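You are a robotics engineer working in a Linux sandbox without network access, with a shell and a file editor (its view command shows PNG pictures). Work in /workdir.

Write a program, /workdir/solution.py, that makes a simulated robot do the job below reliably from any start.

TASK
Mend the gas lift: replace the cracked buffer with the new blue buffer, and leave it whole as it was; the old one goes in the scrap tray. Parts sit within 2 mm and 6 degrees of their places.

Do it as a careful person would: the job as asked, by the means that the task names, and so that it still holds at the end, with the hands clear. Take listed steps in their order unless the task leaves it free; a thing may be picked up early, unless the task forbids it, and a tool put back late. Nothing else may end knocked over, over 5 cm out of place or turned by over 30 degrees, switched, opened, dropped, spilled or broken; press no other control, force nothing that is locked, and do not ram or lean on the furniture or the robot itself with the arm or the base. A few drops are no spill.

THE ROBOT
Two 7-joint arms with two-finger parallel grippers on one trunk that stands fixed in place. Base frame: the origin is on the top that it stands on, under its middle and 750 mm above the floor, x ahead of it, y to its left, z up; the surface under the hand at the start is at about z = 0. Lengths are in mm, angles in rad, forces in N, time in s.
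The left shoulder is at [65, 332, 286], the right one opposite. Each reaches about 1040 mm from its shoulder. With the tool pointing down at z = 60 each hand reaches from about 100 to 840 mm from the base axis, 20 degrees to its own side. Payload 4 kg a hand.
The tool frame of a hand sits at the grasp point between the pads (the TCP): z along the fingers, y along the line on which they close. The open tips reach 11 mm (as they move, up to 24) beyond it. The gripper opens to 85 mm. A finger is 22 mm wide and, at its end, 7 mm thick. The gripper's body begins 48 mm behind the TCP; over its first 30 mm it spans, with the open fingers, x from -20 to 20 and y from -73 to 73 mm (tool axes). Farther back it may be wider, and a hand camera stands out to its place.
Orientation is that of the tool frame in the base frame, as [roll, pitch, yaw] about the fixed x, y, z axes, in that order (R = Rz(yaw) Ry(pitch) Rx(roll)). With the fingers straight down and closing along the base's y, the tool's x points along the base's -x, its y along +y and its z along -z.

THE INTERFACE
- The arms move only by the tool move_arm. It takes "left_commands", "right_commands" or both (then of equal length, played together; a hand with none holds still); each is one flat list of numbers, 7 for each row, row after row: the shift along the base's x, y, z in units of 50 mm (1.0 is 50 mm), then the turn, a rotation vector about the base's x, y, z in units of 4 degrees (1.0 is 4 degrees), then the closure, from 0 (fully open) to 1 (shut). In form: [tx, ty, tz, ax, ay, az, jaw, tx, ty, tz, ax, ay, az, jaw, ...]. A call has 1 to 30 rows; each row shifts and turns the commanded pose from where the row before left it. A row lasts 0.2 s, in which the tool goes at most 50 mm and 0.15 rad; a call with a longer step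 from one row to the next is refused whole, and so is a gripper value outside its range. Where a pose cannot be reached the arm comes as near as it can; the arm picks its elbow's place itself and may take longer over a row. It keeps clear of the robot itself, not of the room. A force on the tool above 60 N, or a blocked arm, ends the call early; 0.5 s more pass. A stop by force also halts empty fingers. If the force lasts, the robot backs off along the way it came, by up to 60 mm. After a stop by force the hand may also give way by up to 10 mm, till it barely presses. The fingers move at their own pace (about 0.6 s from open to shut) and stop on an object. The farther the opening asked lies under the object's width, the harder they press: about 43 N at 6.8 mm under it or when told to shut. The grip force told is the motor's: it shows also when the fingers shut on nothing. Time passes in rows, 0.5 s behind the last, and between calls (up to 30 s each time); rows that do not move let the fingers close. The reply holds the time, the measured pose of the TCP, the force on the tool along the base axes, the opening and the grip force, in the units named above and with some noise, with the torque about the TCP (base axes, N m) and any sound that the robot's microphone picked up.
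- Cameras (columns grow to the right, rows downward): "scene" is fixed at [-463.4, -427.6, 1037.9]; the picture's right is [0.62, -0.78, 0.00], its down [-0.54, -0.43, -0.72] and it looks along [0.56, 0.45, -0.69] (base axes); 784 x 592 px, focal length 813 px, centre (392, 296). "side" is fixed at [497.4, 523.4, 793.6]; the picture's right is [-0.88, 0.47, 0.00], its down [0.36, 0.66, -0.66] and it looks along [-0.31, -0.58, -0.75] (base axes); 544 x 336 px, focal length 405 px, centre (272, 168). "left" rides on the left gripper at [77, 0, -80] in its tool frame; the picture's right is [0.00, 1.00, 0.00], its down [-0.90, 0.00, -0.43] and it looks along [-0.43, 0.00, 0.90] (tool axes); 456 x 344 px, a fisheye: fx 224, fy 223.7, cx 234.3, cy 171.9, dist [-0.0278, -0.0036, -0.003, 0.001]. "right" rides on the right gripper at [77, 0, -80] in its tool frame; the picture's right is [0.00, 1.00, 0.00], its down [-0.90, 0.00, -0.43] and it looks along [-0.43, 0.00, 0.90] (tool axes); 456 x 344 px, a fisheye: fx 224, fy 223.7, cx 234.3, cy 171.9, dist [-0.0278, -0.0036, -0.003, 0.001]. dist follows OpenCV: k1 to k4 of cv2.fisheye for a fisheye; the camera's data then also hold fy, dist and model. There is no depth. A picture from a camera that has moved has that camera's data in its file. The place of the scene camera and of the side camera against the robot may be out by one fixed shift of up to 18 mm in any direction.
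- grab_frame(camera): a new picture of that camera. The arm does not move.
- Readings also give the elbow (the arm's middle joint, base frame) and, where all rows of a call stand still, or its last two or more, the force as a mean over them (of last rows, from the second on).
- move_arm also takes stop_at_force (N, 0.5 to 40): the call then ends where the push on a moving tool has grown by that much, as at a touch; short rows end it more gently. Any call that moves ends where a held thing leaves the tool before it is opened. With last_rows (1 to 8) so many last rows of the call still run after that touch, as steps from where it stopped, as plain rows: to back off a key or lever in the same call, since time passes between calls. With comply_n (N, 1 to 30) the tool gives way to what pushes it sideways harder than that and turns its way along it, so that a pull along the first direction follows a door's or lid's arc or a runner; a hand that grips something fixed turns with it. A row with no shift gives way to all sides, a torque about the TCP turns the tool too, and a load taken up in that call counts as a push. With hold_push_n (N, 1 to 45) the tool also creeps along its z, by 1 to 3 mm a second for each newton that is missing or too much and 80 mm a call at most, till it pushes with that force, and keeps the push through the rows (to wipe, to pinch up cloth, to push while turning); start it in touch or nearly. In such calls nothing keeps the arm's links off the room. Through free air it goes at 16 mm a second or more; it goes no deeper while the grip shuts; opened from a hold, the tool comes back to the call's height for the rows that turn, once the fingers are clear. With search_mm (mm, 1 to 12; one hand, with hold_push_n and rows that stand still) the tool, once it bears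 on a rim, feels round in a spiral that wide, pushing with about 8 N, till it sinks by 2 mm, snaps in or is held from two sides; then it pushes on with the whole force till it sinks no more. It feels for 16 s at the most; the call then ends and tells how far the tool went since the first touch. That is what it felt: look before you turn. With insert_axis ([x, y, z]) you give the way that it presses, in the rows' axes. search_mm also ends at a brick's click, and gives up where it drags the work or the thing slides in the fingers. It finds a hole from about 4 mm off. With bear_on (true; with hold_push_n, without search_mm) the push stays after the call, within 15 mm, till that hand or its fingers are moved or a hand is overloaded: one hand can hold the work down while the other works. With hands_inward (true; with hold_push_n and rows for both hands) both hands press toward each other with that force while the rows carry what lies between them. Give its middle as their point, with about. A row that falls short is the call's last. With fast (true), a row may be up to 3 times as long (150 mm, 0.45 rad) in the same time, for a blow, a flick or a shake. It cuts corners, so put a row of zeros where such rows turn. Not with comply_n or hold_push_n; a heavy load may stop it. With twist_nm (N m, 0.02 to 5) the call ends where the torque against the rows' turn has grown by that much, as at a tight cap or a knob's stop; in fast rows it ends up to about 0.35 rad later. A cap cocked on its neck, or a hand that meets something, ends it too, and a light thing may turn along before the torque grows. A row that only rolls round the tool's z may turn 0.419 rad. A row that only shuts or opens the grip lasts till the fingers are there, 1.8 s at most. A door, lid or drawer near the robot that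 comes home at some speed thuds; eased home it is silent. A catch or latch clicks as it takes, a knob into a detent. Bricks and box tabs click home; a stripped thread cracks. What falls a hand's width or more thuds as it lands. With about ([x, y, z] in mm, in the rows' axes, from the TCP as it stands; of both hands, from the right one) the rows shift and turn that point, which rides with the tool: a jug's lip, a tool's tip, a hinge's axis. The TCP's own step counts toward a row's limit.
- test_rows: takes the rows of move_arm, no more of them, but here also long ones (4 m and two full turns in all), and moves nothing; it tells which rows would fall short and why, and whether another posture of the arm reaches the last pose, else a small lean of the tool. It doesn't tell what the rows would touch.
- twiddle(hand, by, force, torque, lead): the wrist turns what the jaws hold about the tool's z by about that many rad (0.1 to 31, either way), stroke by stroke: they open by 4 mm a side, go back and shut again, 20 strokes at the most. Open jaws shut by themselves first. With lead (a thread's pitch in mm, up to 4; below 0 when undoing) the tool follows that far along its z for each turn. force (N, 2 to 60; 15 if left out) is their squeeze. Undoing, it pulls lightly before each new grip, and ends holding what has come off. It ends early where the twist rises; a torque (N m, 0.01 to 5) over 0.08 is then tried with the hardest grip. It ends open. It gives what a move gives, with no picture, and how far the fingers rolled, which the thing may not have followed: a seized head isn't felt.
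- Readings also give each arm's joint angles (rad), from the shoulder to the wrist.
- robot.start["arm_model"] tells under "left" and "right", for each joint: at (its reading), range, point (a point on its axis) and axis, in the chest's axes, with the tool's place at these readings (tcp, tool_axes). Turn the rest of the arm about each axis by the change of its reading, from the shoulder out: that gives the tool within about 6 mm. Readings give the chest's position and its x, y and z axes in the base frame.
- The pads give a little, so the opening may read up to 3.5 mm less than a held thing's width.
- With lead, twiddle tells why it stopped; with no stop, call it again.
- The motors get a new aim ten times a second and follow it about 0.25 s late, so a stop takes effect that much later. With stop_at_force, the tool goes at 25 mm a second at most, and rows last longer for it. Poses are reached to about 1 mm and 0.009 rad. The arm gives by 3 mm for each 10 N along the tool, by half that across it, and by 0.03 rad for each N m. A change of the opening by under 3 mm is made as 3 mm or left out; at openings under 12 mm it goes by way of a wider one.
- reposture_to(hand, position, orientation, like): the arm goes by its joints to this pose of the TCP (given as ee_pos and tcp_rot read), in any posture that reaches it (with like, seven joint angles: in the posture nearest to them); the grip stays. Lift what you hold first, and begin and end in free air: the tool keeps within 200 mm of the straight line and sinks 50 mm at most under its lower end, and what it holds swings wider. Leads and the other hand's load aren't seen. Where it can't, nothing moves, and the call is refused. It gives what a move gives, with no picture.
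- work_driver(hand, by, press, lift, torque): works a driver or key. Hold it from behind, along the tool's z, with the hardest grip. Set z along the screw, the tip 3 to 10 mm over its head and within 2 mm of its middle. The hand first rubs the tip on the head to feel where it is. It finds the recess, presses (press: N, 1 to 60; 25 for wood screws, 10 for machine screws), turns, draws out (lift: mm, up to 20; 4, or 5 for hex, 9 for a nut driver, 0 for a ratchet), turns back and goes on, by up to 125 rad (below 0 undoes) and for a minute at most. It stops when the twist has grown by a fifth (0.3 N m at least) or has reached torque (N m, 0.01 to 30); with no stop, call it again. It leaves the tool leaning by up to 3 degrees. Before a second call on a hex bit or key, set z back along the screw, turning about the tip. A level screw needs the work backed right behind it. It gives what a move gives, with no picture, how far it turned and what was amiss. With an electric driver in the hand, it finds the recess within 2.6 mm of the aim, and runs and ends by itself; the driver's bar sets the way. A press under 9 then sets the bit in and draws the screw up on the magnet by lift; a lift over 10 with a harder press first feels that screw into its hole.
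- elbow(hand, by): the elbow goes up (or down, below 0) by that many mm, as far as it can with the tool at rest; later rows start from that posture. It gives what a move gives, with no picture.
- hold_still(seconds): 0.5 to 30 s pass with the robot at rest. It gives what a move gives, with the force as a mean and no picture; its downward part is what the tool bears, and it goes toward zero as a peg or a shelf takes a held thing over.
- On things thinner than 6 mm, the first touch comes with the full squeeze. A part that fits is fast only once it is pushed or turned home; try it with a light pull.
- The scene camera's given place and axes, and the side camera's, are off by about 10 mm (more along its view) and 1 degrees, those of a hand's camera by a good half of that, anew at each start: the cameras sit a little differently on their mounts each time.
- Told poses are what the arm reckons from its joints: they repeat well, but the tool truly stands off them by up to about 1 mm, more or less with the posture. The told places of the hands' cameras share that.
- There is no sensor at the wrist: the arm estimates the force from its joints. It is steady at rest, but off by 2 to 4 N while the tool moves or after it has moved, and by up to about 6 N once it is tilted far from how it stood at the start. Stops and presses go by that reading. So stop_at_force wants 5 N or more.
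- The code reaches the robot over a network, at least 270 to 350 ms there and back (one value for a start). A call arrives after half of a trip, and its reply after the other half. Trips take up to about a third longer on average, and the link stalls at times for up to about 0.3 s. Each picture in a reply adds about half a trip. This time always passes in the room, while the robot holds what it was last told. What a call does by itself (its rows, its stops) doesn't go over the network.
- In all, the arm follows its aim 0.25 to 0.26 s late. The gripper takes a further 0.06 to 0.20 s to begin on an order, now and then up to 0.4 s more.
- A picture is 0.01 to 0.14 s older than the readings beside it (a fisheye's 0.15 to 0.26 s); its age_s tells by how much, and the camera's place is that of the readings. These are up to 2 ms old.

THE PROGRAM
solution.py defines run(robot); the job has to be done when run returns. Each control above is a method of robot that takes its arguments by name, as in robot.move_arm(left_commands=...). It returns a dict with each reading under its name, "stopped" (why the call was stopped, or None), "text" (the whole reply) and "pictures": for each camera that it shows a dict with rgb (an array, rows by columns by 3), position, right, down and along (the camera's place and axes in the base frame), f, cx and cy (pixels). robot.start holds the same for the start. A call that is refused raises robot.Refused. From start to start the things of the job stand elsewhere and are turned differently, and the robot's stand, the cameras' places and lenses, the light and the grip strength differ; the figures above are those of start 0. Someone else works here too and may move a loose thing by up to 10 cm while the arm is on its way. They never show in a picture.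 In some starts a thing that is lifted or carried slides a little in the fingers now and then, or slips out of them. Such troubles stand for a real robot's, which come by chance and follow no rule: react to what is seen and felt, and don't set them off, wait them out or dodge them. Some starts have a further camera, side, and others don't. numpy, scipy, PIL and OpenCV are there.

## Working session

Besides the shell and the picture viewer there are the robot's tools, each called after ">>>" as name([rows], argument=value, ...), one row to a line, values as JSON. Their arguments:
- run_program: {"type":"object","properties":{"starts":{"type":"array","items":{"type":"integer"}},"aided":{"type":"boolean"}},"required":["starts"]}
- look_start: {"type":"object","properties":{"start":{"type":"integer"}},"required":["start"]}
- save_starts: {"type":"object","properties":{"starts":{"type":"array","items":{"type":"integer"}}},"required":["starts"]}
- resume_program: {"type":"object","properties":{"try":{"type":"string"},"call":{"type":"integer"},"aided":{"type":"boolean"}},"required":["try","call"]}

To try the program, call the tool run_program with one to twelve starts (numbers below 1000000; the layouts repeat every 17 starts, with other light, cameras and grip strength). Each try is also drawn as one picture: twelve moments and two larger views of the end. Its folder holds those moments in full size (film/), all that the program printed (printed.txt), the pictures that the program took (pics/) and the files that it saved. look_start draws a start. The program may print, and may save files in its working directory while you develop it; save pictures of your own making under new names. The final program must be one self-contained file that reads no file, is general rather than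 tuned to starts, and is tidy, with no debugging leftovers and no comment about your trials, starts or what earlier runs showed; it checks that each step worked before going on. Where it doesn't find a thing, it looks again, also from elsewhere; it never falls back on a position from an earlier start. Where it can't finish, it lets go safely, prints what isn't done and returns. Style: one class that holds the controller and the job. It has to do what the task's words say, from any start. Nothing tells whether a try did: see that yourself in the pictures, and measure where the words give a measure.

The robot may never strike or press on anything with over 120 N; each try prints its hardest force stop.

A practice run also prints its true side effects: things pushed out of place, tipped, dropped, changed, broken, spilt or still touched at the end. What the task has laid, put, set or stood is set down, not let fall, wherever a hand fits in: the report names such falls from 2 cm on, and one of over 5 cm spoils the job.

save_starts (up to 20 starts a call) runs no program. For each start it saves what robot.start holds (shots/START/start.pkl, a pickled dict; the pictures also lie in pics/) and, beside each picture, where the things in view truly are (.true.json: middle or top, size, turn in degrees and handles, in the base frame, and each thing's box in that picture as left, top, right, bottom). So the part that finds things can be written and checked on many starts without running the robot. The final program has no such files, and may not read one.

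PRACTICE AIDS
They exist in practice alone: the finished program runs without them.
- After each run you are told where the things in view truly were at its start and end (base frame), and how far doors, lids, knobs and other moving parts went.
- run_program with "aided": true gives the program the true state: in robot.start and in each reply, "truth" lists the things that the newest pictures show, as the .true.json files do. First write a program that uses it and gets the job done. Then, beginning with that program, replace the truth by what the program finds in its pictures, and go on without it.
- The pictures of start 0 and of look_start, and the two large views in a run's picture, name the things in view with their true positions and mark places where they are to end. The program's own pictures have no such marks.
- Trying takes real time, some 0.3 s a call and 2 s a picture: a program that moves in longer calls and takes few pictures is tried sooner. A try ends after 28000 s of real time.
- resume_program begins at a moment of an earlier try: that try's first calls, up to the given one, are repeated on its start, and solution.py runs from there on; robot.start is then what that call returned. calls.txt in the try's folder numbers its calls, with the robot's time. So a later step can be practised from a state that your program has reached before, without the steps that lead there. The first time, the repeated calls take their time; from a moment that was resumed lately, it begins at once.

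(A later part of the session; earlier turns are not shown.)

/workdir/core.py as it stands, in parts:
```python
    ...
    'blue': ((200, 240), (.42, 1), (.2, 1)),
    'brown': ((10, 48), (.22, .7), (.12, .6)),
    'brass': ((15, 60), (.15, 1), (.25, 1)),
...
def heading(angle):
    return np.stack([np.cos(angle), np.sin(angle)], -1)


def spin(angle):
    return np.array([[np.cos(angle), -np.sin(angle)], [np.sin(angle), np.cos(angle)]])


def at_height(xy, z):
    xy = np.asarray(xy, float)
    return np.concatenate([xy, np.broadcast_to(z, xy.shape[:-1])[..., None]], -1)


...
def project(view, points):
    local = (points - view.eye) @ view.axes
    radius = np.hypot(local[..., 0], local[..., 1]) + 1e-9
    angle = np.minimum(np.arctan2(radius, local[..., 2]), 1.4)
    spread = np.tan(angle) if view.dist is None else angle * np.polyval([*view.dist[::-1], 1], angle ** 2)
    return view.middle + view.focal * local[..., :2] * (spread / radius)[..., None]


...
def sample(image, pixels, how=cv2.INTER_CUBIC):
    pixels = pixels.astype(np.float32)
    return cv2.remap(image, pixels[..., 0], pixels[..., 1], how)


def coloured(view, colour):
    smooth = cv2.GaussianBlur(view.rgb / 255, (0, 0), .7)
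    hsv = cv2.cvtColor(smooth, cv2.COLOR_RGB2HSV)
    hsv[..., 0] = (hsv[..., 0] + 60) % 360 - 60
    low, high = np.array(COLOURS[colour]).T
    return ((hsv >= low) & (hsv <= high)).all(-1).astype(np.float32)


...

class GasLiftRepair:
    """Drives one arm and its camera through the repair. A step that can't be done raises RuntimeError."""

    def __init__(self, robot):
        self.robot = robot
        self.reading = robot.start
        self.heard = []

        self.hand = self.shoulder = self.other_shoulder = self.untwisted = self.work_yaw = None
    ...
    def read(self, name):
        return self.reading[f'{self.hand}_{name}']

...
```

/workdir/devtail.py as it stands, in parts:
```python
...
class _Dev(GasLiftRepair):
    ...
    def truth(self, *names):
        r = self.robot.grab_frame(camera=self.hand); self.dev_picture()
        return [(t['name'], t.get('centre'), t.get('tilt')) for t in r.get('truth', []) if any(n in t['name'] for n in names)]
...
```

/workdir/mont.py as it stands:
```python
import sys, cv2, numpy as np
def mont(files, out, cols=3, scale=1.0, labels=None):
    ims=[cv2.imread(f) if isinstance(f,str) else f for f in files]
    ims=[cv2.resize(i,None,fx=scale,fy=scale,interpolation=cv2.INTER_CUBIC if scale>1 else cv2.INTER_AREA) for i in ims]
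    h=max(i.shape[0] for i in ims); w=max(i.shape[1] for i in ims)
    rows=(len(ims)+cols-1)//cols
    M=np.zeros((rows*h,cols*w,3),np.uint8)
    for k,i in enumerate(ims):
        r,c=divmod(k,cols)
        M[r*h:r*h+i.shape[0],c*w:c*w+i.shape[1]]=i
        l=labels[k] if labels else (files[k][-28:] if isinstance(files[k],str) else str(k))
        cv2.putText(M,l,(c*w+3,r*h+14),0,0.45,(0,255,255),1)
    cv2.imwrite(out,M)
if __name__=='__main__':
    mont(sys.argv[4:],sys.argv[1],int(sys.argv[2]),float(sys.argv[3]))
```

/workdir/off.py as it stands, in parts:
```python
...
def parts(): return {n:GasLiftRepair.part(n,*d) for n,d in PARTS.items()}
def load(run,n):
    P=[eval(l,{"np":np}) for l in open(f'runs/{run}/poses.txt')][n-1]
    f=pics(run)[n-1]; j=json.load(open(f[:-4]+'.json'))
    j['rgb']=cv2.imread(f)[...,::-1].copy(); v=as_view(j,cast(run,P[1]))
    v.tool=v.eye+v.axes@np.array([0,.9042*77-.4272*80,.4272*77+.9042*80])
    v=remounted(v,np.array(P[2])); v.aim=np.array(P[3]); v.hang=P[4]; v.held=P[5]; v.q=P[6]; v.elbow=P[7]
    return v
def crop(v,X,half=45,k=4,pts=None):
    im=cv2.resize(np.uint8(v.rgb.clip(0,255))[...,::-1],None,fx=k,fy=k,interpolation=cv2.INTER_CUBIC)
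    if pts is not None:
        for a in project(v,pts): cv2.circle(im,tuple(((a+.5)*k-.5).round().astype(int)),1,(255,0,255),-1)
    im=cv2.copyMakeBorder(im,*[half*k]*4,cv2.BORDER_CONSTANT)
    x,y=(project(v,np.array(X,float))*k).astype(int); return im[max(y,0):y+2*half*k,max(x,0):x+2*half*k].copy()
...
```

```bash
cd /workdir && grep -B4 -A3 "passed its limit" runs/035_start8/log.txt runs/035_start29/log.txt | cut -c1-260; python3 - <<'E'
import glob,json,numpy as np
R=[]
for f in sorted(glob.glob('runs/035_*/log.txt')):
    Q=[json.loads(l.split('TRIAL ')[1]) for l in open(f) if 'TRIAL' in l]
    b=np.mean([r['verr'] for r in Q],0)
    for r in Q: r['run']=f.split('/')[1][9:]; r['b']=b; R.append(r)
for r in sorted(R,key=lambda r:r['perr'][1]+r['side']):
    if r['inside']>=-.5: print(r['run'],'y %.1f'%(r['perr'][1]+r['side']),'in',r['inside'],'l',r['lean']*r['sign'],'dz',r['dz'],r['zt'],'cl',r['close'],'roll',r['roll'],'w',r['w0'],r['f0'],'UP' if r['up'] else r['moved'])
E
```

```text
runs/035_start8/log.txt-135 c77 p15 sight top washer 0.00 [0.20 -0.35] 0.43 1.00
runs/035_start8/log.txt-154 c85 p16 TRIAL {"sign": -1.0, "side": 1.2, "roll": 0.0006, "verr": [0.27, -0.3], "perr": [-0.59, -0.06], "moved": [0.9, -0.5], "lean": 0.3, "inside": -5.0, "dz": 1.0, "close": 24.3, "zt": -4.0, "touched": false, "w0": 23.5, "f0": 1.5
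runs/035_start8/log.txt-160 c90 p17 sight top washer 0.00 [1.15 -0.20] 0.41 1.00
runs/035_start8/log.txt-166 c92 p17 touch [-0.88]
runs/035_start8/log.txt:171 c95 p17 TEXT stopped in row 3 (right hand): the force on the tool passed its limit at 60 N (the readings are from after the stop); the commanded pose is now the measured one
runs/035_start8/log.txt-171 c96 p18 TRIAL {"sign": -1.0, "side": 0.0, "roll": 0.0015, "verr": [1.17, 0.03], "perr": [-0.25, 0.65], "moved": [1.4, -2.6], "lean": 0.3, "inside": 1.0, "dz": -1.5, "close": 22.3, "zt": -0.88, "touched": true, "w0": 25.5, "f0": 18.5
runs/035_start8/log.txt-176 c100 p19 sight top washer 0.00 [0.20 0.75] 0.40 1.00
runs/035_start8/log.txt-181 c102 p19 touch [-0.68]
--
runs/035_start29/log.txt-98 c59 p12 lifted [0.4, 1.0, 0.5] [-0.33 -0.22 0.10]
runs/035_start29/log.txt-107 c63 p12 touch [0.00]
runs/035_start29/log.txt-114 c68 p13 sight top washer 0.00 [0.55 -0.95] 0.65 1.00
runs/035_start29/log.txt-118 c70 p13 touch [-0.68]
runs/035_start29/log.txt:122 c72 p13 TEXT stopped in row 8 (right hand): the force on the tool passed its limit at 60 N (the readings are from after the stop); the commanded pose is now the measured one
runs/035_start29/log.txt-124 c74 p14 TRIAL {"sign": -1.0, "side": 1.2, "roll": -0.0082, "verr": [1.08, 0.17], "perr": [1.55, -1.08], "moved": [-1.2, -8.7], "lean": 0.3, "inside": 1.0, "dz": 1.0, "close": 24.3, "zt": -0.68, "touched": true, "w0": 24.4, "f0": 0.
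runs/035_start29/log.txt-129 c78 p15 sight top washer 0.00 [-0.20 -0.15] 0.41 1.00
runs/035_start29/log.txt-133 c80 p15 touch [-0.34]
12 y -2.6 in 2.5 l -0.12 dz 1.0 -4.0 cl 20.0 roll -0.0016 w 19.6 0.7 [-0.0, -2.3]
12 y -2.3 in -0.5 l -0.2 dz 0.0 -0.81 cl 20.0 roll 0.0016 w 25.5 23.7 [-1.5, -4.1]
12 y -1.9 in 2.5 l -0.2 dz 0.0 -0.71 cl 20.0 roll -0.0016 w 19.3 0.1 [-0.3, -1.8]
13 y -1.8 in -0.5 l -0.2 dz 1.0 -0.81 cl 22.3 roll -0.0035 w 25.3 17.6 UP
12 y -1.7 in 1.0 l -0.3 dz 0.0 -0.58 cl 24.3 roll -0.0015 w 24.9 0.1 [-3.1, 0.3]
29 y -1.6 in 2.5 l -0.12 dz 1.0 -0.54 cl 20.0 roll 0.0036 w 19.6 0.0 [-0.4, -9.4]
9 y -1.5 in 2.5 l -0.2 dz 0.0 -0.51 cl 24.3 roll -0.0016 w 25.2 7.9 UP
8 y -1.5 in -0.5 l -0.3 dz 0.0 -0.68 cl 24.3 roll -0.0006 w 25.2 2.1 [0.2, -1.8]
9 y -1.4 in -0.5 l -0.3 dz 1.0 -0.58 cl 20.0 roll -0.0034 w 26.0 22.5 UP
9 y -1.4 in 2.5 l -0.3 dz 1.0 -0.48 cl 24.3 roll -0.0015 w 24.8 0.7 [0.8, -0.4]
12 y -1.3 in -0.5 l -0.3 dz 0.0 -0.78 cl 22.3 roll 0.0004 w 26.0 16.6 UP
13 y -1.2 in 2.5 l -0.3 dz 1.0 -0.68 cl 20.0 roll -0.0004 w 25.3 24.4 UP
0 y -1.2 in 1.0 l -0.2 dz 0.0 -4.0 cl 24.3 roll 0.0006 w 25.9 2.4 UP
13 y -1.1 in -0.5 l -0.3 dz -1.5 -0.68 cl 24.3 roll -0.0006 w 24.0 0.4 [-0.7, -1.3]
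13 y -1.0 in 2.5 l -0.3 dz -1.5 -0.38 cl 20.0 roll 0.0034 w 18.9 0.9 [-0.1, -0.5]
17 y -1.0 in 1.0 l 0.3 dz 1.0 -0.28 cl 24.3 roll 0.0034 w 25.2 1.4 UP
29 y -0.9 in -0.5 l -0.2 dz 1.0 -0.41 cl 24.3 roll -0.0004 w 24.9 0.8 UP
17 y -0.8 in 1.0 l 0.12 dz 1.0 -0.24 cl 24.3 roll 0.0085 w 24.4 0.7 [-1.1, -2.0]
0 y -0.7 in -0.5 l -0.12 dz 0.0 -4.0 cl 22.3 roll -0.0016 w 22.8 38.3 [-4.0, -5.9]
29 y -0.7 in 1.0 l -0.12 dz 1.0 -0.54 cl 24.3 roll 0.0036 w 25.3 0.1 UP
29 y -0.6 in -0.5 l -0.2 dz -1.5 -0.51 cl 22.3 roll -0.0004 w 25.5 16.7 UP
0 y -0.6 in 1.0 l -0.12 dz 1.0 -4.0 cl 20.0 roll 0.0016 w 25.2 24.6 UP
8 y -0.6 in -0.5 l -0.3 dz 1.0 -0.68 cl 24.3 roll 0.0006 w 25.2 1.4 [-0.0, -1.0]
0 y -0.5 in 1.0 l -0.12 dz 1.0 -4.0 cl 22.3 roll -0.0006 w 25.2 20.7 UP
29 y -0.5 in -0.5 l -0.3 dz -1.5 -0.48 cl 24.3 roll 0.0015 w 25.5 2.0 UP
9 y -0.4 in -0.5 l -0.3 dz -1.5 -0.28 cl 24.3 roll -0.0015 w 25.2 6.8 UP
13 y -0.4 in 2.5 l -0.2 dz -1.5 -0.51 cl 24.3 roll 0.0035 w 25.3 12.1 UP
9 y -0.3 in 1.0 l -0.2 dz 1.0 -0.61 cl 20.0 roll -0.0006 w 25.6 22.8 UP
9 y -0.3 in -0.5 l -0.3 dz 1.0 -0.68 cl 22.3 roll -0.0054 w 22.4 0.1 [1.0, -0.2]
29 y -0.2 in 2.5 l -0.12 dz 0.0 -0.24 cl 24.3 roll 0.0016 w 25.3 2.7 UP
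13 y -0.2 in 1.0 l -0.3 dz 1.0 -0.58 cl 20.0 roll -0.0006 w 19.8 0.0 [-0.1, -0.2]
9 y -0.1 in 2.5 l -0.2 dz 0.0 -0.61 cl 24.3 roll -0.0016 w 25.2 7.4 UP
17 y -0.1 in 1.0 l 0.3 dz 0.0 -0.38 cl 22.3 roll 0.0034 w 22.0 1.0 [-0.8, -1.1]
17 y -0.1 in -0.5 l 0.12 dz -1.5 -4.0 cl 24.3 roll 0.0016 w 25.6 41.4 [-1.2, 18.2]
0 y -0.0 in 2.5 l -0.3 dz 1.0 -4.0 cl 22.3 roll 0.0082 w 25.2 16.6 UP
12 y -0.0 in 1.0 l -0.3 dz 0.0 -4.0 cl 20.0 roll -0.0034 w 18.5 0.1 [0.5, 0.4]
25 y 0.0 in 1.0 l -0.2 dz 1.0 -4.0 cl 22.3 roll -0.0016 w 25.2 17.1 UP
9 y 0.1 in 2.5 l -0.2 dz 0.0 -0.51 cl 24.3 roll -0.0016 w 23.6 4.5 [-0.8, 0.8]
29 y 0.1 in 1.0 l -0.3 dz 1.0 -0.68 cl 24.3 roll -0.0082 w 24.4 0.2 [-1.2, -8.7]
12 y 0.2 in 1.0 l -0.12 dz 1.0 -0.84 cl 22.3 roll -0.0016 w 20.7 1.1 [0.3, 0.5]
9 y 0.2 in 2.5 l -0.3 dz 0.0 -0.38 cl 24.3 roll -0.0015 w 25.2 0.8 [0.4, 1.0]
13 y 0.2 in 2.5 l -0.2 dz 1.0 -0.61 cl 20.0 roll -0.0016 w 18.9 0.1 [-0.9, 0.4]
12 y 0.4 in -0.5 l -0.2 dz 1.0 -0.81 cl 20.0 roll -0.0016 w 19.6 0.2 [-8.1, 0.7]
17 y 0.4 in 2.5 l 0.3 dz 1.0 -4.0 cl 20.0 roll -0.0006 w 17.2 0.7 [-1.5, -1.6]
25 y 0.5 in 1.0 l -0.3 dz 1.0 -0.78 cl 24.3 roll -0.0015 w 25.2 0.8 [-1.7, 0.6]
13 y 0.6 in 1.0 l -0.12 dz 1.0 -0.94 cl 24.3 roll 0.0016 w 24.3 0.1 [-0.5, 1.6]
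8 y 0.6 in -0.5 l -0.3 dz 0.0 -0.58 cl 20.0 roll -0.0004 w 26.0 24.4 [-1.0, 5.0]
8 y 0.6 in -0.5 l -0.12 dz -1.5 -0.74 cl 20.0 roll -0.0006 w 25.2 22.3 UP
8 y 0.7 in 1.0 l -0.3 dz -1.5 -0.88 cl 22.3 roll 0.0015 w 25.5 18.5 [1.4, -2.6]
29 y 0.7 in 1.0 l -0.12 dz 1.0 -0.64 cl 24.3 roll 0.0006 w 24.9 1.2 [-3.4, 1.1]
12 y 0.8 in 1.0 l -0.12 dz -1.5 -0.74 cl 20.0 roll -0.0036 w 25.5 23.1 [-0.2, 1.6]
12 y 0.8 in 2.5 l -0.3 dz 1.0 -0.68 cl 20.0 roll -0.0034 w 19.6 0.3 [-0.8, 0.4]
17 y 0.9 in -0.5 l 0.3 dz 0.0 -4.0 cl 20.0 roll 0.0082 w 25.6 19.9 [-0.6, 0.4]
12 y 0.9 in 2.5 l -0.2 dz -1.5 -0.91 cl 24.3 roll -0.0006 w 25.5 9.7 [0.3, 1.2]
25 y 0.9 in 2.5 l -0.12 dz 1.0 -0.94 cl 22.3 roll -0.0016 w 22.8 0.1 [-1.6, -0.0]
12 y 0.9 in 1.0 l -0.3 dz 1.0 -0.78 cl 20.0 roll -0.0034 w 19.9 0.0 [-0.5, 0.3]
8 y 0.9 in 2.5 l -0.2 dz 1.0 -0.81 cl 22.3 roll 0.0055 w 22.5 0.2 [-0.0, 0.4]
17 y 0.9 in -0.5 l 0.3 dz 1.0 -0.18 cl 24.3 roll 0.0082 w 24.4 0.1 [-0.3, 3.7]
29 y 1.0 in 1.0 l -0.2 dz 0.0 -0.41 cl 20.0 roll -0.0006 w 25.3 20.9 UP
29 y 1.0 in -0.5 l -0.3 dz -1.5 -0.48 cl 22.3 roll -0.0004 w 25.3 16.4 UP
29 y 1.0 in 2.5 l -0.3 dz 1.0 -0.28 cl 20.0 roll -0.0015 w 20.0 0.0 [-1.0, 1.0]
0 y 1.1 in 2.5 l -0.12 dz -1.5 -4.0 cl 20.0 roll -0.0016 w 25.9 28.0 UP
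9 y 1.3 in -0.5 l -0.3 dz 1.0 -4.0 cl 22.3 roll -0.0004 w 26.0 16.8 [-0.2, 3.2]
25 y 1.3 in 2.5 l -0.12 dz 1.0 -1.04 cl 24.3 roll -0.0026 w 25.9 2.9 [-1.4, 2.3]
13 y 1.6 in -0.5 l -0.3 dz -1.5 -0.68 cl 24.3 roll 0.0015 w 25.3 13.3 [-0.6, 1.3]
25 y 1.6 in 1.0 l -0.12 dz 1.0 -0.84 cl 24.3 roll 0.0016 w 25.2 0.5 UP
8 y 1.7 in 2.5 l -0.2 dz 1.0 -4.0 cl 24.3 roll 0.0055 w 24.5 5.6 [0.0, 0.0]
17 y 1.7 in 2.5 l 0.3 dz 0.0 -0.28 cl 24.3 roll 0.0015 w 24.4 1.2 [-1.3, 0.2]
25 y 1.8 in 2.5 l -0.3 dz 0.0 -0.78 cl 22.3 roll -0.0015 w 22.3 0.9 [-0.7, -0.1]
29 y 1.9 in 2.5 l -0.2 dz 1.0 -0.61 cl 22.3 roll -0.0016 w 22.9 0.2 [-0.6, 0.6]
8 y 2.1 in 1.0 l -0.3 dz 1.0 -0.88 cl 20.0 roll 0.0082 w 19.5 0.0 [0.1, 3.3]
0 y 2.3 in 2.5 l -0.3 dz 1.0 -4.0 cl 20.0 roll 0.0004 w 18.4 0.1 [1.4, 0.8]
17 y 2.5 in 2.5 l 0.12 dz -1.5 -0.24 cl 22.3 roll 0.0056 w 24.8 19.7 [-2.4, -0.9]
8 y 2.6 in -0.5 l -0.12 dz 1.0 -4.0 cl 20.0 roll 0.0075 w 20.0 0.0 [-3.6, 0.1]
13 y 2.8 in 2.5 l -0.3 dz 0.0 -0.48 cl 22.3 roll -0.0015 w 22.1 1.0 [0.4, 2.6]
0 y 3.2 in -0.5 l -0.12 dz 1.0 -4.0 cl 22.3 roll 0.0016 w 22.1 0.1 [-1.1, 0.2]
0 y 3.3 in 2.5 l -0.2 dz -1.5 -4.0 cl 22.3 roll 0.0016 w 22.3 0.0 [-0.5, 1.1]
0 y 3.6 in -0.5 l -0.12 dz -1.5 -4.0 cl 20.0 roll 0.0065 w 19.6 0.0 [-2.7, -0.0]
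8 y 3.6 in -0.5 l -0.3 dz -1.5 -4.0 cl 24.3 roll 0.0063 w 24.8 0.0 [-2.8, 4.0]
8 y 3.7 in 2.5 l -0.2 dz -1.5 -4.0 cl 24.3 roll -0.0006 w 14.5 0.1 [0.0, 0.2]
25 y 3.8 in 1.0 l -0.2 dz -1.5 -0.81 cl 24.3 roll 0.0016 w 24.0 0.0 [-1.3, -1.1]
17 y 4.1 in 1.0 l 0.12 dz -1.5 -4.0 cl 24.3 roll 0.0155 w 13.6 0.3 [-2.3, 10.0]
17 y 4.1 in 2.5 l 0.12 dz -1.5 -4.0 cl 20.0 roll 0.0056 w 20.0 0.1 [-1.1, 2.5]
```

```bash
cd /workdir; for r in 035_start{0,8,12,13,17,25,29,9} 029_start{23,25,29}; do echo $r $(grep "in hand" runs/$r/log.txt | awk '{print $(NF-3)"/"$(NF-2)}'); done
```

```text
035_start0 0.19/0.06
035_start8 0.32/0.42
035_start12 -0.16/-0.12
035_start13 -0.52/0.28
035_start17 -5.39/2.16
035_start25 -0.74/-0.15
035_start29 -0.11/0.26
035_start9 0.60/0.35
029_start23 -5.01/2.05 -0.50/0.46 0.82/0.73 0.63/0.69 1.60/0.68 0.23/0.61 -0.30/0.50 0.05/0.77 -1.19/1.09 0.63/0.69 -0.55/0.70 0.20/0.04 -0.46/0.26 -0.58/0.09
029_start25 -1.92/1.91 -0.58/0.09 0.16/0.24 0.20/0.04 -0.16/-0.24 0.20/0.04 0.04/-0.20 0.63/1.66 -0.58/0.09 0.46/0.50 -0.84/0.39 0.61/0.53 -0.58/0.09 -0.96/0.98
029_start29 0.52/-0.92 0.72/-0.20 1.16/-0.12 0.78/-0.01 0.33/-0.30 0.33/-0.30 -0.41/-0.17 0.05/-0.58 0.19/-0.05 0.48/-0.34 -0.19/0.05 -0.25/-0.14 0.14/-0.25 -0.83/-0.75
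```

```bash
cd /workdir
cat > ds.py <<'E'
import json,pickle,re,functools
from off import *
STARTS=(0,1,2,3,4,5,7,8,10,12,15)
KIND={'blue buffer':'new buffer','cracked buffer':'cracked buffer','retaining cap':'cap','outer tube':'tube','ball bearing':'bearing','thrust washer':'top washer'}
class J(GasLiftRepair):
    def dev(self,*a): pass
def job(run,call=None):
    j=J.__new__(J); start,j.views=pickle.load(open(f'runs/{run}/first.pkl','rb'))
    with open(f'runs/{run}/states.pkl','rb') as f:
        while True:
            c,S=pickle.load(f)
            if call is None or c==call: break
    vars(j).update(S); j.robot=SimpleNamespace(start=start); return j
def items(s):
    run=f'033_start{s}'; L=open(f'runs/{run}/log.txt').read(); out=[]
    for t in json.load(open(f'runs/{run}/truth.json')):
        ps=[int(m[0]) for m in re.findall(r'p(\d+) NEAR (.*?) \[(.*?)\]',L) if m[1]==t['name'] and np.allclose(np.array(m[2].split(),float),t['centre'])]
        out.append((t,ps))
    return run,[int(p) for p in re.findall(r'p(\d+) FAR',L)],out
E
python3 - <<'E'
from ds import *
ims=[];lab=[]
for s in STARTS:
    run,far,I=items(s)
    for t,ps in I:
        if ps and (t['tilt']>10 and t['name'] not in('thrust washer','ball bearing') or t['tilt']==155):
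            for p in ps:
                v=load(run,p); big='tube' in t['name']
                ims.append(crop(v,t['centre'],75 if big else 25,2 if big else 6)); lab.append(f"{s} {t['name'][:9]} {t['tilt']}")
mont(ims,'v/a.png',8,.62,lab); print(len(ims))
E
```

```text
26
```

View /workdir/v/a.png

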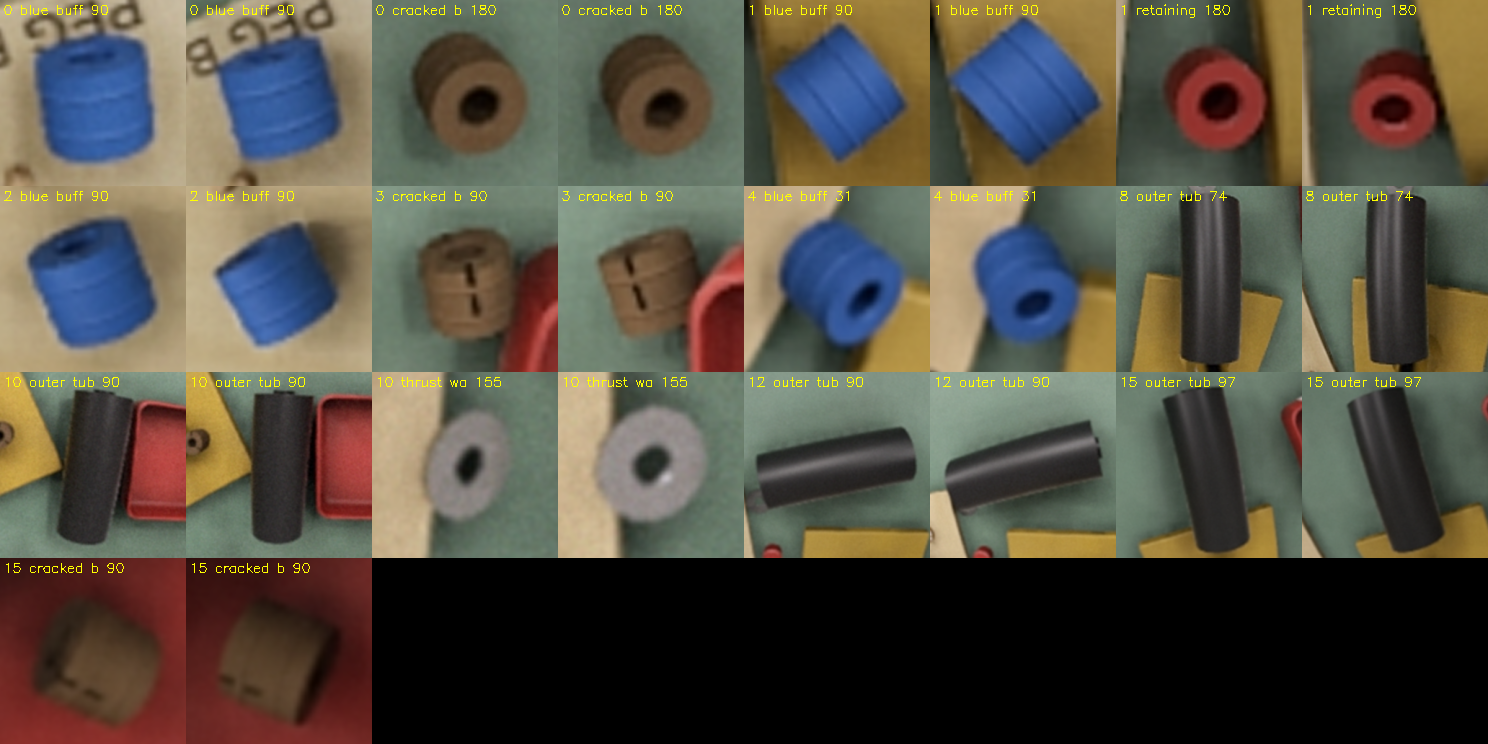

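```bash
cd /workdir && cp core.py core_v3.py && python3 - <<'E'
s=open('core.py').read()
new='''def unit(vectors):
    return vectors / (np.linalg.norm(vectors, axis=-1, keepdims=True) + 1e-9)


def tipped(tip, toward):
    """The axis of a thing that is tipped from upright toward a heading."""
    return at_height(np.sin(tip)[..., None] * heading(toward), np.cos(tip))


def depth(part, tip):
    """How far the lowest point of a tipped part lies under its middle."""
    return part.height / 2 * abs(np.cos(tip)) + part.radius * abs(np.sin(tip))


def shape_scores(view, mask, part, middles, axes, margin):
    """For each pose of a cylinder, by how much a mask is fuller just inside its outline than just outside."""
    around = np.r_[np.linspace(.1, 3.04, 9), np.linspace(3.24, 6.18, 9), [0] * 7, [np.pi] * 7][:, None]
    along = np.r_[[1] * 9, [-1] * 9, np.tile(np.linspace(-.8, .8, 7), 2)][:, None]
    middles, axes = middles[:, None], axes[:, None]
    rays = unit(middles - view.eye)
    side = unit(np.cross(rays, axes))
    ahead, across = np.cross(side, rays), np.cross(side, axes)
    flatness = (ahead * across).sum(-1, keepdims=True)
    rims = part.radius * (np.cos(around) * side + np.sin(around) * np.sign(flatness) * across)
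    outward = margin * unit(np.cos(around) * (abs(flatness) + .01) * side + np.sin(around) * ahead)
    points = middles + rims + part.height / 2 * along * axes
    inside, outside = (sample(mask, project(view, points + way), cv2.INTER_LINEAR) for way in (-outward, outward))
    return (inside - outside).mean(1)


def fit_shape(views, part, xy, ground):
    """The (x, y, tip, toward) of a coloured part near xy, resting on ground(xy), and a score up to 1."""
    random = np.random.default_rng(0)
    masks = [cv2.GaussianBlur(coloured(view, part.colour), (0, 0), .8) for view in views]
    size = max(part.radius, part.height / 3)
    poses = np.r_[xy, np.pi / 4, 0] + random.uniform(-1, 1, (6000, 4)) * [size, size, 1.1, np.pi]
    for scale in np.geomspace(1, .06, 9):
        poses[:, 2] = poses[:, 2].clip(0, np.pi / 2)
        axes = tipped(poses[:, 2], poses[:, 3])
        lowest = poses[:, :2] - part.height / 2 * axes[:, :2] * (poses[:, 2:3] < 1.55)
        middles = at_height(poses[:, :2], ground(lowest) + depth(part, poses[:, 2]))
        margin = max(.3 * part.radius * scale, .1 * part.radius)
        scores = np.mean([shape_scores(view, mask, part, middles, axes, margin) for view, mask in zip(views, masks)], 0)
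        order = np.argsort(-scores)
        best = poses[order[0]], middles[order[0]], scores[order[0]]
        poses = np.repeat(poses[order[:60]], 25, 0) + random.normal(0, scale, (1500, 4)) * [.2 * size, .2 * size, .3, .4]
    return best


class GasLiftRepair:'''
s=s.replace('class GasLiftRepair:',new,1)
open('core.py','w').write(s)
E
cat > t11.py <<'E'
from ds import *
import time
ims=[];lab=[]
for s in STARTS:
    run,far,I=items(s); j=job(run); P=parts()
    def ground(xy):
        z=np.zeros(len(xy))
        for th,h in ((j.board,9),(j.stand,14),(j.tray,4)): z[(abs((xy-th.pose[:2])@spin(th.pose[2]))<th.half).all(-1)]=h
        return z
    for t,ps in I:
        part=P[KIND[t['name']]]
        if not ps or part.colour in('steel','brass'): continue
        V=[load(run,p) for p in ps]; t0=time.time()
        pose,mid,sc=fit_shape(V,part,np.array(t['centre'][:2])+[3,-4],ground)
        print(s,t['name'],t['tilt'],t['yaw'],'| tip %.0f toward %.0f'%tuple(np.degrees(pose[2:])),mid-t['centre'],'%.2f'%sc,'%.1fs'%(time.time()-t0))
        if t['tilt']>10 or pose[2]>.25:
            a=tipped(pose[2],pose[3]); u=unit(np.cross(a,[.01,.02,1])); w=np.cross(a,u); h=heading(np.linspace(0,6.28,30))
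            pts=np.concatenate([mid+e*part.height/2*a+part.radius*(h[:,:1]*u+h[:,1:]*w) for e in(-1,1)]); big=part.name=='tube'
            for v in V: ims.append(crop(v,t['centre'],75 if big else 25,2 if big else 6,pts)); lab.append(f"{s} {t['name'][:9]} {t['tilt']}")
mont(ims,'v/a.png',8,.62,lab)
E
python3 t11.py
```

```text
0 blue buffer 90 -98.0 | tip 86 toward -6 [ 0.06 -0.21  0.59] 0.71 0.3s
0 outer tube 3 -88.0 | tip 7 toward -80 [-1.69  2.62 -0.88] 0.64 0.3s
0 retaining cap 0 -107.0 | tip 12 toward -214 [-0.34  0.01  1.99] 0.68 0.3s
0 cracked buffer 180 34.0 | tip 10 toward -151 [-1.26  0.08  1.78] 0.84 0.3s
1 blue buffer 90 -137.0 | tip 89 toward 133 [-0.67 -0.04  0.19] 0.75 0.3s
1 outer tube 2 -75.0 | tip 3 toward 121 [ -0.31   3.36 -70.39] 0.36 0.3s
1 retaining cap 180 134.0 | tip 11 toward -126 [-0.04  0.34  1.72] 0.68 0.3s
2 blue buffer 90 -14.0 | tip 83 toward -103 [-0.71  0.22  1.01] 0.65 0.3s
2 outer tube 3 -144.0 | tip 3 toward -145 [-0.19 -1.98 -2.21] 0.77 0.3s
2 retaining cap 7 -108.0 | tip 16 toward 59 [-0.06 -2.66  1.47] 0.72 0.3s
2 cracked buffer 0 -150.0 | tip 4 toward 63 [-0.83 -1.31  0.8 ] 0.67 0.3s
3 blue buffer 0 42.0 | tip 10 toward -147 [ 1.02  0.81 -4.29] 0.70 0.3s
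3 outer tube 3 -81.0 | tip 3 toward -134 [-0.39  0.01 -2.12] 0.94 0.3s
3 retaining cap 0 -101.0 | tip 30 toward -126 [-1.68  0.27  4.08] 0.37 0.2s
3 cracked buffer 90 103.0 | tip 88 toward -167 [0.51 0.5  0.25] 0.65 0.2s
4 blue buffer 31 -95.0 | tip 37 toward 126 [-0.1   1.03 -1.18] 0.68 0.2s
4 outer tube 3 -11.0 | tip 3 toward -26 [ 0.06  0.95 -2.42] 0.95 0.3s
4 retaining cap 0 -45.0 | tip 25 toward -80 [ 0.72 -0.64  3.61] 0.61 0.2s
4 cracked buffer 0 -32.0 | tip 3 toward -120 [-0.35 -0.21  0.51] 0.76 0.3s
5 blue buffer 0 161.0 | tip 5 toward 177 [-0.81 -1.71  0.95] 0.75 0.3s
5 outer tube 0 -123.0 | tip 3 toward -53 [-2.19  1.63 -1.16] 0.62 0.3s
5 retaining cap 0 175.0 | tip 10 toward 194 [-1.57 -1.2   1.67] 0.68 0.2s
5 cracked buffer 0 -127.0 | tip 5 toward 53 [-0.14 -1.51  0.94] 0.71 0.2s
7 blue buffer 0 -149.0 | tip 6 toward -121 [0.14 0.19 1.17] 0.67 0.2s
7 retaining cap 0 -57.0 | tip 34 toward -144 [-1.47 -0.92  4.39] 0.61 0.2s
8 blue buffer 0 -118.0 | tip 3 toward -193 [ 0.56 -0.34  0.53] 0.77 0.2s
8 outer tube 74 -104.0 | tip 73 toward -11 [-1.69  1.43  0.69] 0.57 0.3s
8 retaining cap 0 -130.0 | tip 25 toward 124 [-0.3   0.86  3.61] 0.60 0.2s
10 blue buffer 0 47.0 | tip 12 toward 162 [-0.52 -0.88  2.03] 0.77 0.2s
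10 outer tube 90 83.0 | tip 87 toward -188 [0.28 0.11 4.63] 0.68 0.3s
10 retaining cap 0 -82.0 | tip 26 toward 221 [-1.48 -1.91  3.65] 0.63 0.2s
10 cracked buffer 0 -80.0 | tip 59 toward 123 [-2.97  1.31  5.05] 0.35 0.2s
12 blue buffer 0 11.0 | tip 9 toward -122 [ 0.76 -0.09  1.56] 0.66 0.2s
12 outer tube 90 -115.0 | tip 90 toward -26 [0.45 0.2  0.  ] 0.56 0.3s
12 retaining cap 0 -58.0 | tip 7 toward -129 [0.87 0.47 1.19] 0.72 0.2s
12 cracked buffer 0 4.0 | tip 42 toward -150 [5.51 0.27 5.07] 0.32 0.3s
15 blue buffer 0 34.0 | tip 7 toward -142 [ 1.7   0.39 -0.67] 0.44 0.3s
15 outer tube 97 -95.0 | tip 84 toward -4 [ 1.5  -0.72  1.  ] 0.58 0.3s
15 retaining cap 0 -24.0 | tip 6 toward -198 [ 0.13 -0.74  1.01] 0.72 0.3s
15 cracked buffer 90 -43.0 | tip 79 toward -135 [ 0.88 -0.96  1.52] 0.74 0.3s
```

```bash
cd /workdir && cat > t12.py <<'E'
from ds import *
for name,col in (('cracked buffer','brown'),('retaining cap','red'),('outer tube','black')):
  for s in STARTS:
    run,far,I=items(s); P=parts()
    for t,ps in I:
        if t['name']!=name or not ps: continue
        part=P[KIND[name]]; v=load(run,ps[0]); hsv=cv2.cvtColor(cv2.GaussianBlur(v.rgb/255,(0,0),.7),cv2.COLOR_RGB2HSV); hsv[...,0]=(hsv[...,0]+60)%360-60
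        c=np.array(t['centre']); r=unit(c-v.eye); u=unit(np.cross(r,[1,0,0])); w=np.cross(r,u); h=heading(np.linspace(0,6.28,40))
        def st(rs): 
            x=sample(hsv,project(v,np.array([c+k*part.radius*(h[:,:1]*u+h[:,1:]*w) for k in rs])),cv2.INTER_NEAREST).reshape(-1,3)
            return np.percentile(x,[10,50,90],axis=0).T.round(2).tolist()
        print(s,name[:7],t['centre'][2],st([.55,.65,.75]), st([1.45,1.6]) if col=='brown' else '')
E
python3 t12.py | sed -E 's/([0-9]\.[0-9]{2})[0-9]+/\1/g; s/([0-9]{2,})\.[0-9]+/\1/g'
```

```text
0 cracked 9.0 [[28, 29, 31], [0.45, 0.48, 0.58], [0.2, 0.35, 0.42]] [[119, 124, 128], [0.14, 0.15, 0.16], [0.38, 0.43, 0.46]]
2 cracked 13 [[25, 29, 30], [0.45, 0.52, 0.61], [0.12, 0.24, 0.42]] [[3.19, 3.89, 6.07], [0.65, 0.67, 0.69], [0.47, 0.5, 0.53]]
3 cracked 11 [[28, 29, 31], [0.46, 0.48, 0.51], [0.26, 0.4, 0.46]] [[5.52, 122, 126], [0.14, 0.15, 0.7], [0.26, 0.41, 0.49]]
4 cracked 9.0 [[27, 28, 30], [0.44, 0.47, 0.52], [0.21, 0.31, 0.38]] [[116, 127, 131], [0.14, 0.15, 0.2], [0.21, 0.32, 0.42]]
5 cracked 13 [[26, 28, 29], [0.43, 0.46, 0.52], [0.25, 0.37, 0.43]] [[1.92, 2.9, 3.64], [0.64, 0.66, 0.7], [0.41, 0.5, 0.57]]
10 cracked 23 [[40, 41, 45], [0.47, 0.57, 0.71], [0.46, 0.5, 0.55]] [[40, 41, 56], [0.28, 0.69, 0.74], [0.4, 0.51, 0.59]]
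12 cracked 23 [[41, 43, 50], [0.33, 0.49, 0.6], [0.48, 0.52, 0.59]] [[40, 42, 54], [0.31, 0.52, 0.72], [0.45, 0.55, 0.62]]
15 cracked 15 [[25, 27, 29], [0.49, 0.51, 0.54], [0.19, 0.27, 0.39]] [[2.41, 2.87, 4.14], [0.67, 0.68, 0.7], [0.3, 0.43, 0.51]]
0 retaini 16 [[3.45, 4.06, 5.26], [0.52, 0.67, 0.68], [0.57, 0.62, 0.67]] 
1 retaini 7.0 [[2.2, 2.94, 4.44], [0.65, 0.67, 0.76], [0.3, 0.52, 0.58]] 
2 retaini 8.0 [[3.53, 3.95, 8.01], [0.61, 0.67, 0.69], [0.35, 0.61, 0.62]] 
3 retaini 21 [[3.47, 4.04, 9.75], [0.54, 0.66, 0.78], [0.48, 0.65, 0.71]] 
4 retaini 16 [[2.75, 3.05, 5.16], [0.56, 0.67, 0.68], [0.59, 0.65, 0.7]] 
5 retaini 16 [[1.68, 2.92, 3.78], [0.58, 0.68, 0.69], [0.64, 0.67, 0.69]] 
7 retaini 16 [[3.19, 3.54, 5.38], [0.57, 0.69, 0.7], [0.62, 0.65, 0.72]] 
8 retaini 16 [[2.85, 3.55, 4.73], [0.56, 0.68, 0.7], [0.59, 0.63, 0.69]] 
10 retaini 16 [[2.16, 3.09, 4.1], [0.58, 0.68, 0.69], [0.58, 0.62, 0.64]] 
12 retaini 7.0 [[3.09, 3.5, 4.08], [0.55, 0.67, 0.69], [0.62, 0.73, 0.76]] 
15 retaini 7.0 [[2.52, 3.15, 3.48], [0.56, 0.68, 0.69], [0.57, 0.59, 0.64]] 
0 outer t 67 [[16, 36, 102], [0.07, 0.11, 0.16], [0.11, 0.13, 0.22]] 
1 outer t 149 [[34, 43, 57], [0.22, 0.35, 0.47], [0.13, 0.17, 0.21]] 
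2 outer t 67 [[27, 111, 121], [0.07, 0.15, 0.18], [0.14, 0.16, 0.19]] 
3 outer t 67 [[13, 55, 109], [0.07, 0.13, 0.18], [0.16, 0.19, 0.26]] 
4 outer t 67 [[-7.85, 128, 134], [0.03, 0.16, 0.18], [0.15, 0.22, 0.24]] 
5 outer t 66 [[5.35, 40, 101], [0.05, 0.16, 0.57], [0.12, 0.16, 0.2]] 
8 outer t 42 [[-16, 7.35, 38], [0.04, 0.07, 0.13], [0.14, 0.23, 0.32]] 
10 outer t 24 [[-13, 14, 33], [0.04, 0.08, 0.22], [0.16, 0.19, 0.21]] 
12 outer t 25 [[-14, 5.74, 54], [0.03, 0.04, 0.08], [0.15, 0.19, 0.4]] 
15 outer t 31 [[-3.83, 12, 31], [0.05, 0.07, 0.1], [0.15, 0.18, 0.2]] 
```

```bash
cd /workdir && python3 - <<'E'
s=open('core.py').read()
s=s.replace("'brown': ((10, 48), (.22, .7), (.12, .6)),","'brown': ((16, 36), (.3, .7), (.1, .6)),")
a=s.index('def fit_shape'); b=s.index('class GasLiftRepair:')
s=s[:a]+'''def fit_shape(views, part, xy, ground, tips):
    """The middle, tip, heading and score of a coloured part that rests on ground(xy) near xy, within a range of tips."""
    random = np.random.default_rng(0)
    masks = [cv2.GaussianBlur(coloured(view, part.colour), (0, 0), .8) for view in views]
    size = max(part.radius, part.height / 3)
    poses = np.r_[xy, np.mean(tips), 0] + random.uniform(-1, 1, (5000, 4)) * [size, size, .2, np.pi]
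    for scale in np.geomspace(1, .06, 9):
        poses[:, 2] = poses[:, 2].clip(*tips)
        axes = tipped(poses[:, 2], poses[:, 3])
        lowest = poses[:, :2] - part.height / 2 * axes[:, :2] * (poses[:, 2:3] < 1.55)
        middles = at_height(poses[:, :2], ground(lowest) + depth(part, poses[:, 2]))
        margin = max(.3 * part.radius * scale, .1 * part.radius)
        scores = np.mean([shape_scores(view, mask, part, middles, axes, margin) for view, mask in zip(views, masks)], 0)
        order = np.argsort(-scores)
        best = poses[order[0]], middles[order[0]], scores[order[0]]
        poses = np.repeat(poses[order[:60]], 25, 0) + random.normal(0, scale, (1500, 4)) * [.2 * size, .2 * size, .3, .4]
    return best


'''+s[b:]
open('core.py','w').write(s)
s=open('t11.py').read()
s=s.replace("        pose,mid,sc=fit_shape(V,part,np.array(t['centre'][:2])+[3,-4],ground)\n","        A,B=(fit_shape(V,part,np.array(t['centre'][:2])+[3,-4],ground,tips) for tips in ((0,0),(1.2 if part.name=='tube' else np.pi/2,np.pi/2))); pose,mid,sc=max(A,B,key=lambda x:x[2])\n")
s=s.replace("'%.2f'%sc,","'up %.2f lying %.2f'%(A[2],B[2]),")
open('t11.py','w').write(s)
E
python3 t11.py
```

```text
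0 blue buffer 90 -98.0 | tip 90 toward -7 [ 0.37 -0.29  0.  ] up 0.56 lying 0.69 0.6s
0 outer tube 3 -88.0 | tip 0 toward -36 [-0.15 -3.28 -3.5 ] up 0.44 lying 0.39 0.5s
0 retaining cap 0 -107.0 | tip 0 toward -100 [-0.84 -0.25  0.  ] up 0.60 lying 0.49 0.5s
0 cracked buffer 180 34.0 | tip 0 toward 93 [1.08 0.9  0.  ] up 0.61 lying 0.51 0.5s
1 blue buffer 90 -137.0 | tip 90 toward -46 [-0.64  0.03  0.  ] up 0.44 lying 0.74 0.5s
1 outer tube 2 -75.0 | tip 0 toward -23 [ -1.08   3.58 -71.5 ] up 0.34 lying 0.22 0.5s
1 retaining cap 180 134.0 | tip 0 toward -92 [0.67 0.66 0.  ] up 0.59 lying 0.58 0.5s
2 blue buffer 90 -14.0 | tip 90 toward -102 [-0.86 -0.09  0.  ] up 0.56 lying 0.59 0.5s
2 outer tube 3 -144.0 | tip 0 toward 55 [-0.34 -2.07 -3.5 ] up 0.59 lying 0.30 0.5s
2 retaining cap 7 -108.0 | tip 0 toward -32 [-0.1  -2.19 -1.  ] up 0.57 lying 0.56 0.5s
2 cracked buffer 0 -150.0 | tip 0 toward -22 [-0.56 -1.54  0.  ] up 0.64 lying 0.48 0.5s
3 blue buffer 0 42.0 | tip 0 toward -174 [ 0.79  0.13 -6.  ] up 0.55 lying 0.51 0.5s
3 outer tube 3 -81.0 | tip 0 toward 118 [ 0.06 -0.54 -3.5 ] up 0.67 lying 0.27 0.5s
3 retaining cap 0 -101.0 | tip 90 toward -16 [-1.32  0.34  3.  ] up 0.24 lying 0.25 0.5s
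3 cracked buffer 90 103.0 | tip 90 toward 193 [0.95 0.9  0.  ] up 0.47 lying 0.55 0.5s
4 blue buffer 31 -95.0 | tip 90 toward 118 [-0.65  1.82 -4.  ] up 0.42 lying 0.48 0.5s
4 outer tube 3 -11.0 | tip 0 toward 15 [ 0.52  0.93 -3.5 ] up 0.76 lying 0.29 0.5s
4 retaining cap 0 -45.0 | tip 0 toward -106 [0.29 0.05 0.  ] up 0.49 lying 0.48 0.5s
4 cracked buffer 0 -32.0 | tip 0 toward 121 [-0.24 -0.04  0.  ] up 0.69 lying 0.48 0.5s
5 blue buffer 0 161.0 | tip 0 toward -148 [-0.95 -1.7   0.  ] up 0.70 lying 0.51 0.5s
5 outer tube 0 -123.0 | tip 0 toward -73 [-0.54 -0.75 -2.5 ] up 0.57 lying 0.32 0.5s
5 retaining cap 0 175.0 | tip 0 toward 32 [-1.8  -1.35  0.  ] up 0.63 lying 0.53 0.5s
5 cracked buffer 0 -127.0 | tip 0 toward -88 [ 0.1  -1.21  0.  ] up 0.63 lying 0.47 0.5s
7 blue buffer 0 -149.0 | tip 0 toward -30 [0.13 0.12 0.  ] up 0.63 lying 0.48 0.5s
7 retaining cap 0 -57.0 | tip 90 toward -34 [-0.13 -0.86  3.  ] up 0.48 lying 0.50 0.5s
8 blue buffer 0 -118.0 | tip 0 toward -58 [ 0.52 -0.44  0.  ] up 0.74 lying 0.52 0.5s
8 outer tube 74 -104.0 | tip 73 toward -11 [-1.43  1.07  0.47] up 0.20 lying 0.57 0.5s
8 retaining cap 0 -130.0 | tip 0 toward 215 [0.   0.11 0.  ] up 0.55 lying 0.50 0.5s
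10 blue buffer 0 47.0 | tip 0 toward 61 [-0.1  -0.95  0.  ] up 0.66 lying 0.48 0.6s
10 outer tube 90 83.0 | tip 87 toward 172 [0.37 0.33 4.4 ] up 0.25 lying 0.68 0.5s
10 retaining cap 0 -82.0 | tip 0 toward 46 [-1.01 -0.79  0.  ] up 0.54 lying 0.48 0.5s
10 cracked buffer 0 -80.0 | tip 0 toward 23 [-0.01 -1.54  0.  ] up 0.38 lying 0.32 0.5s
12 blue buffer 0 11.0 | tip 0 toward 137 [0.77 0.09 0.  ] up 0.59 lying 0.47 0.5s
12 outer tube 90 -115.0 | tip 89 toward 155 [ 0.57 -0.1   0.61] up 0.20 lying 0.56 0.5s
12 retaining cap 0 -58.0 | tip 0 toward -61 [0.9  0.71 0.  ] up 0.69 lying 0.57 0.5s
12 cracked buffer 0 4.0 | tip 0 toward 33 [0.09 0.41 0.  ] up 0.40 lying 0.28 0.5s
15 blue buffer 0 34.0 | tip 0 toward 93 [ 2.35  0.86 -2.  ] up 0.43 lying 0.34 0.5s
15 outer tube 97 -95.0 | tip 83 toward -4 [ 1.49 -0.34  1.14] up 0.24 lying 0.58 0.5s
15 retaining cap 0 -24.0 | tip 0 toward 149 [ 0.1  -0.74  0.  ] up 0.67 lying 0.58 0.5s
15 cracked buffer 90 -43.0 | tip 90 toward -131 [ 2.04 -0.5   0.  ] up 0.40 lying 0.60 0.5s
```

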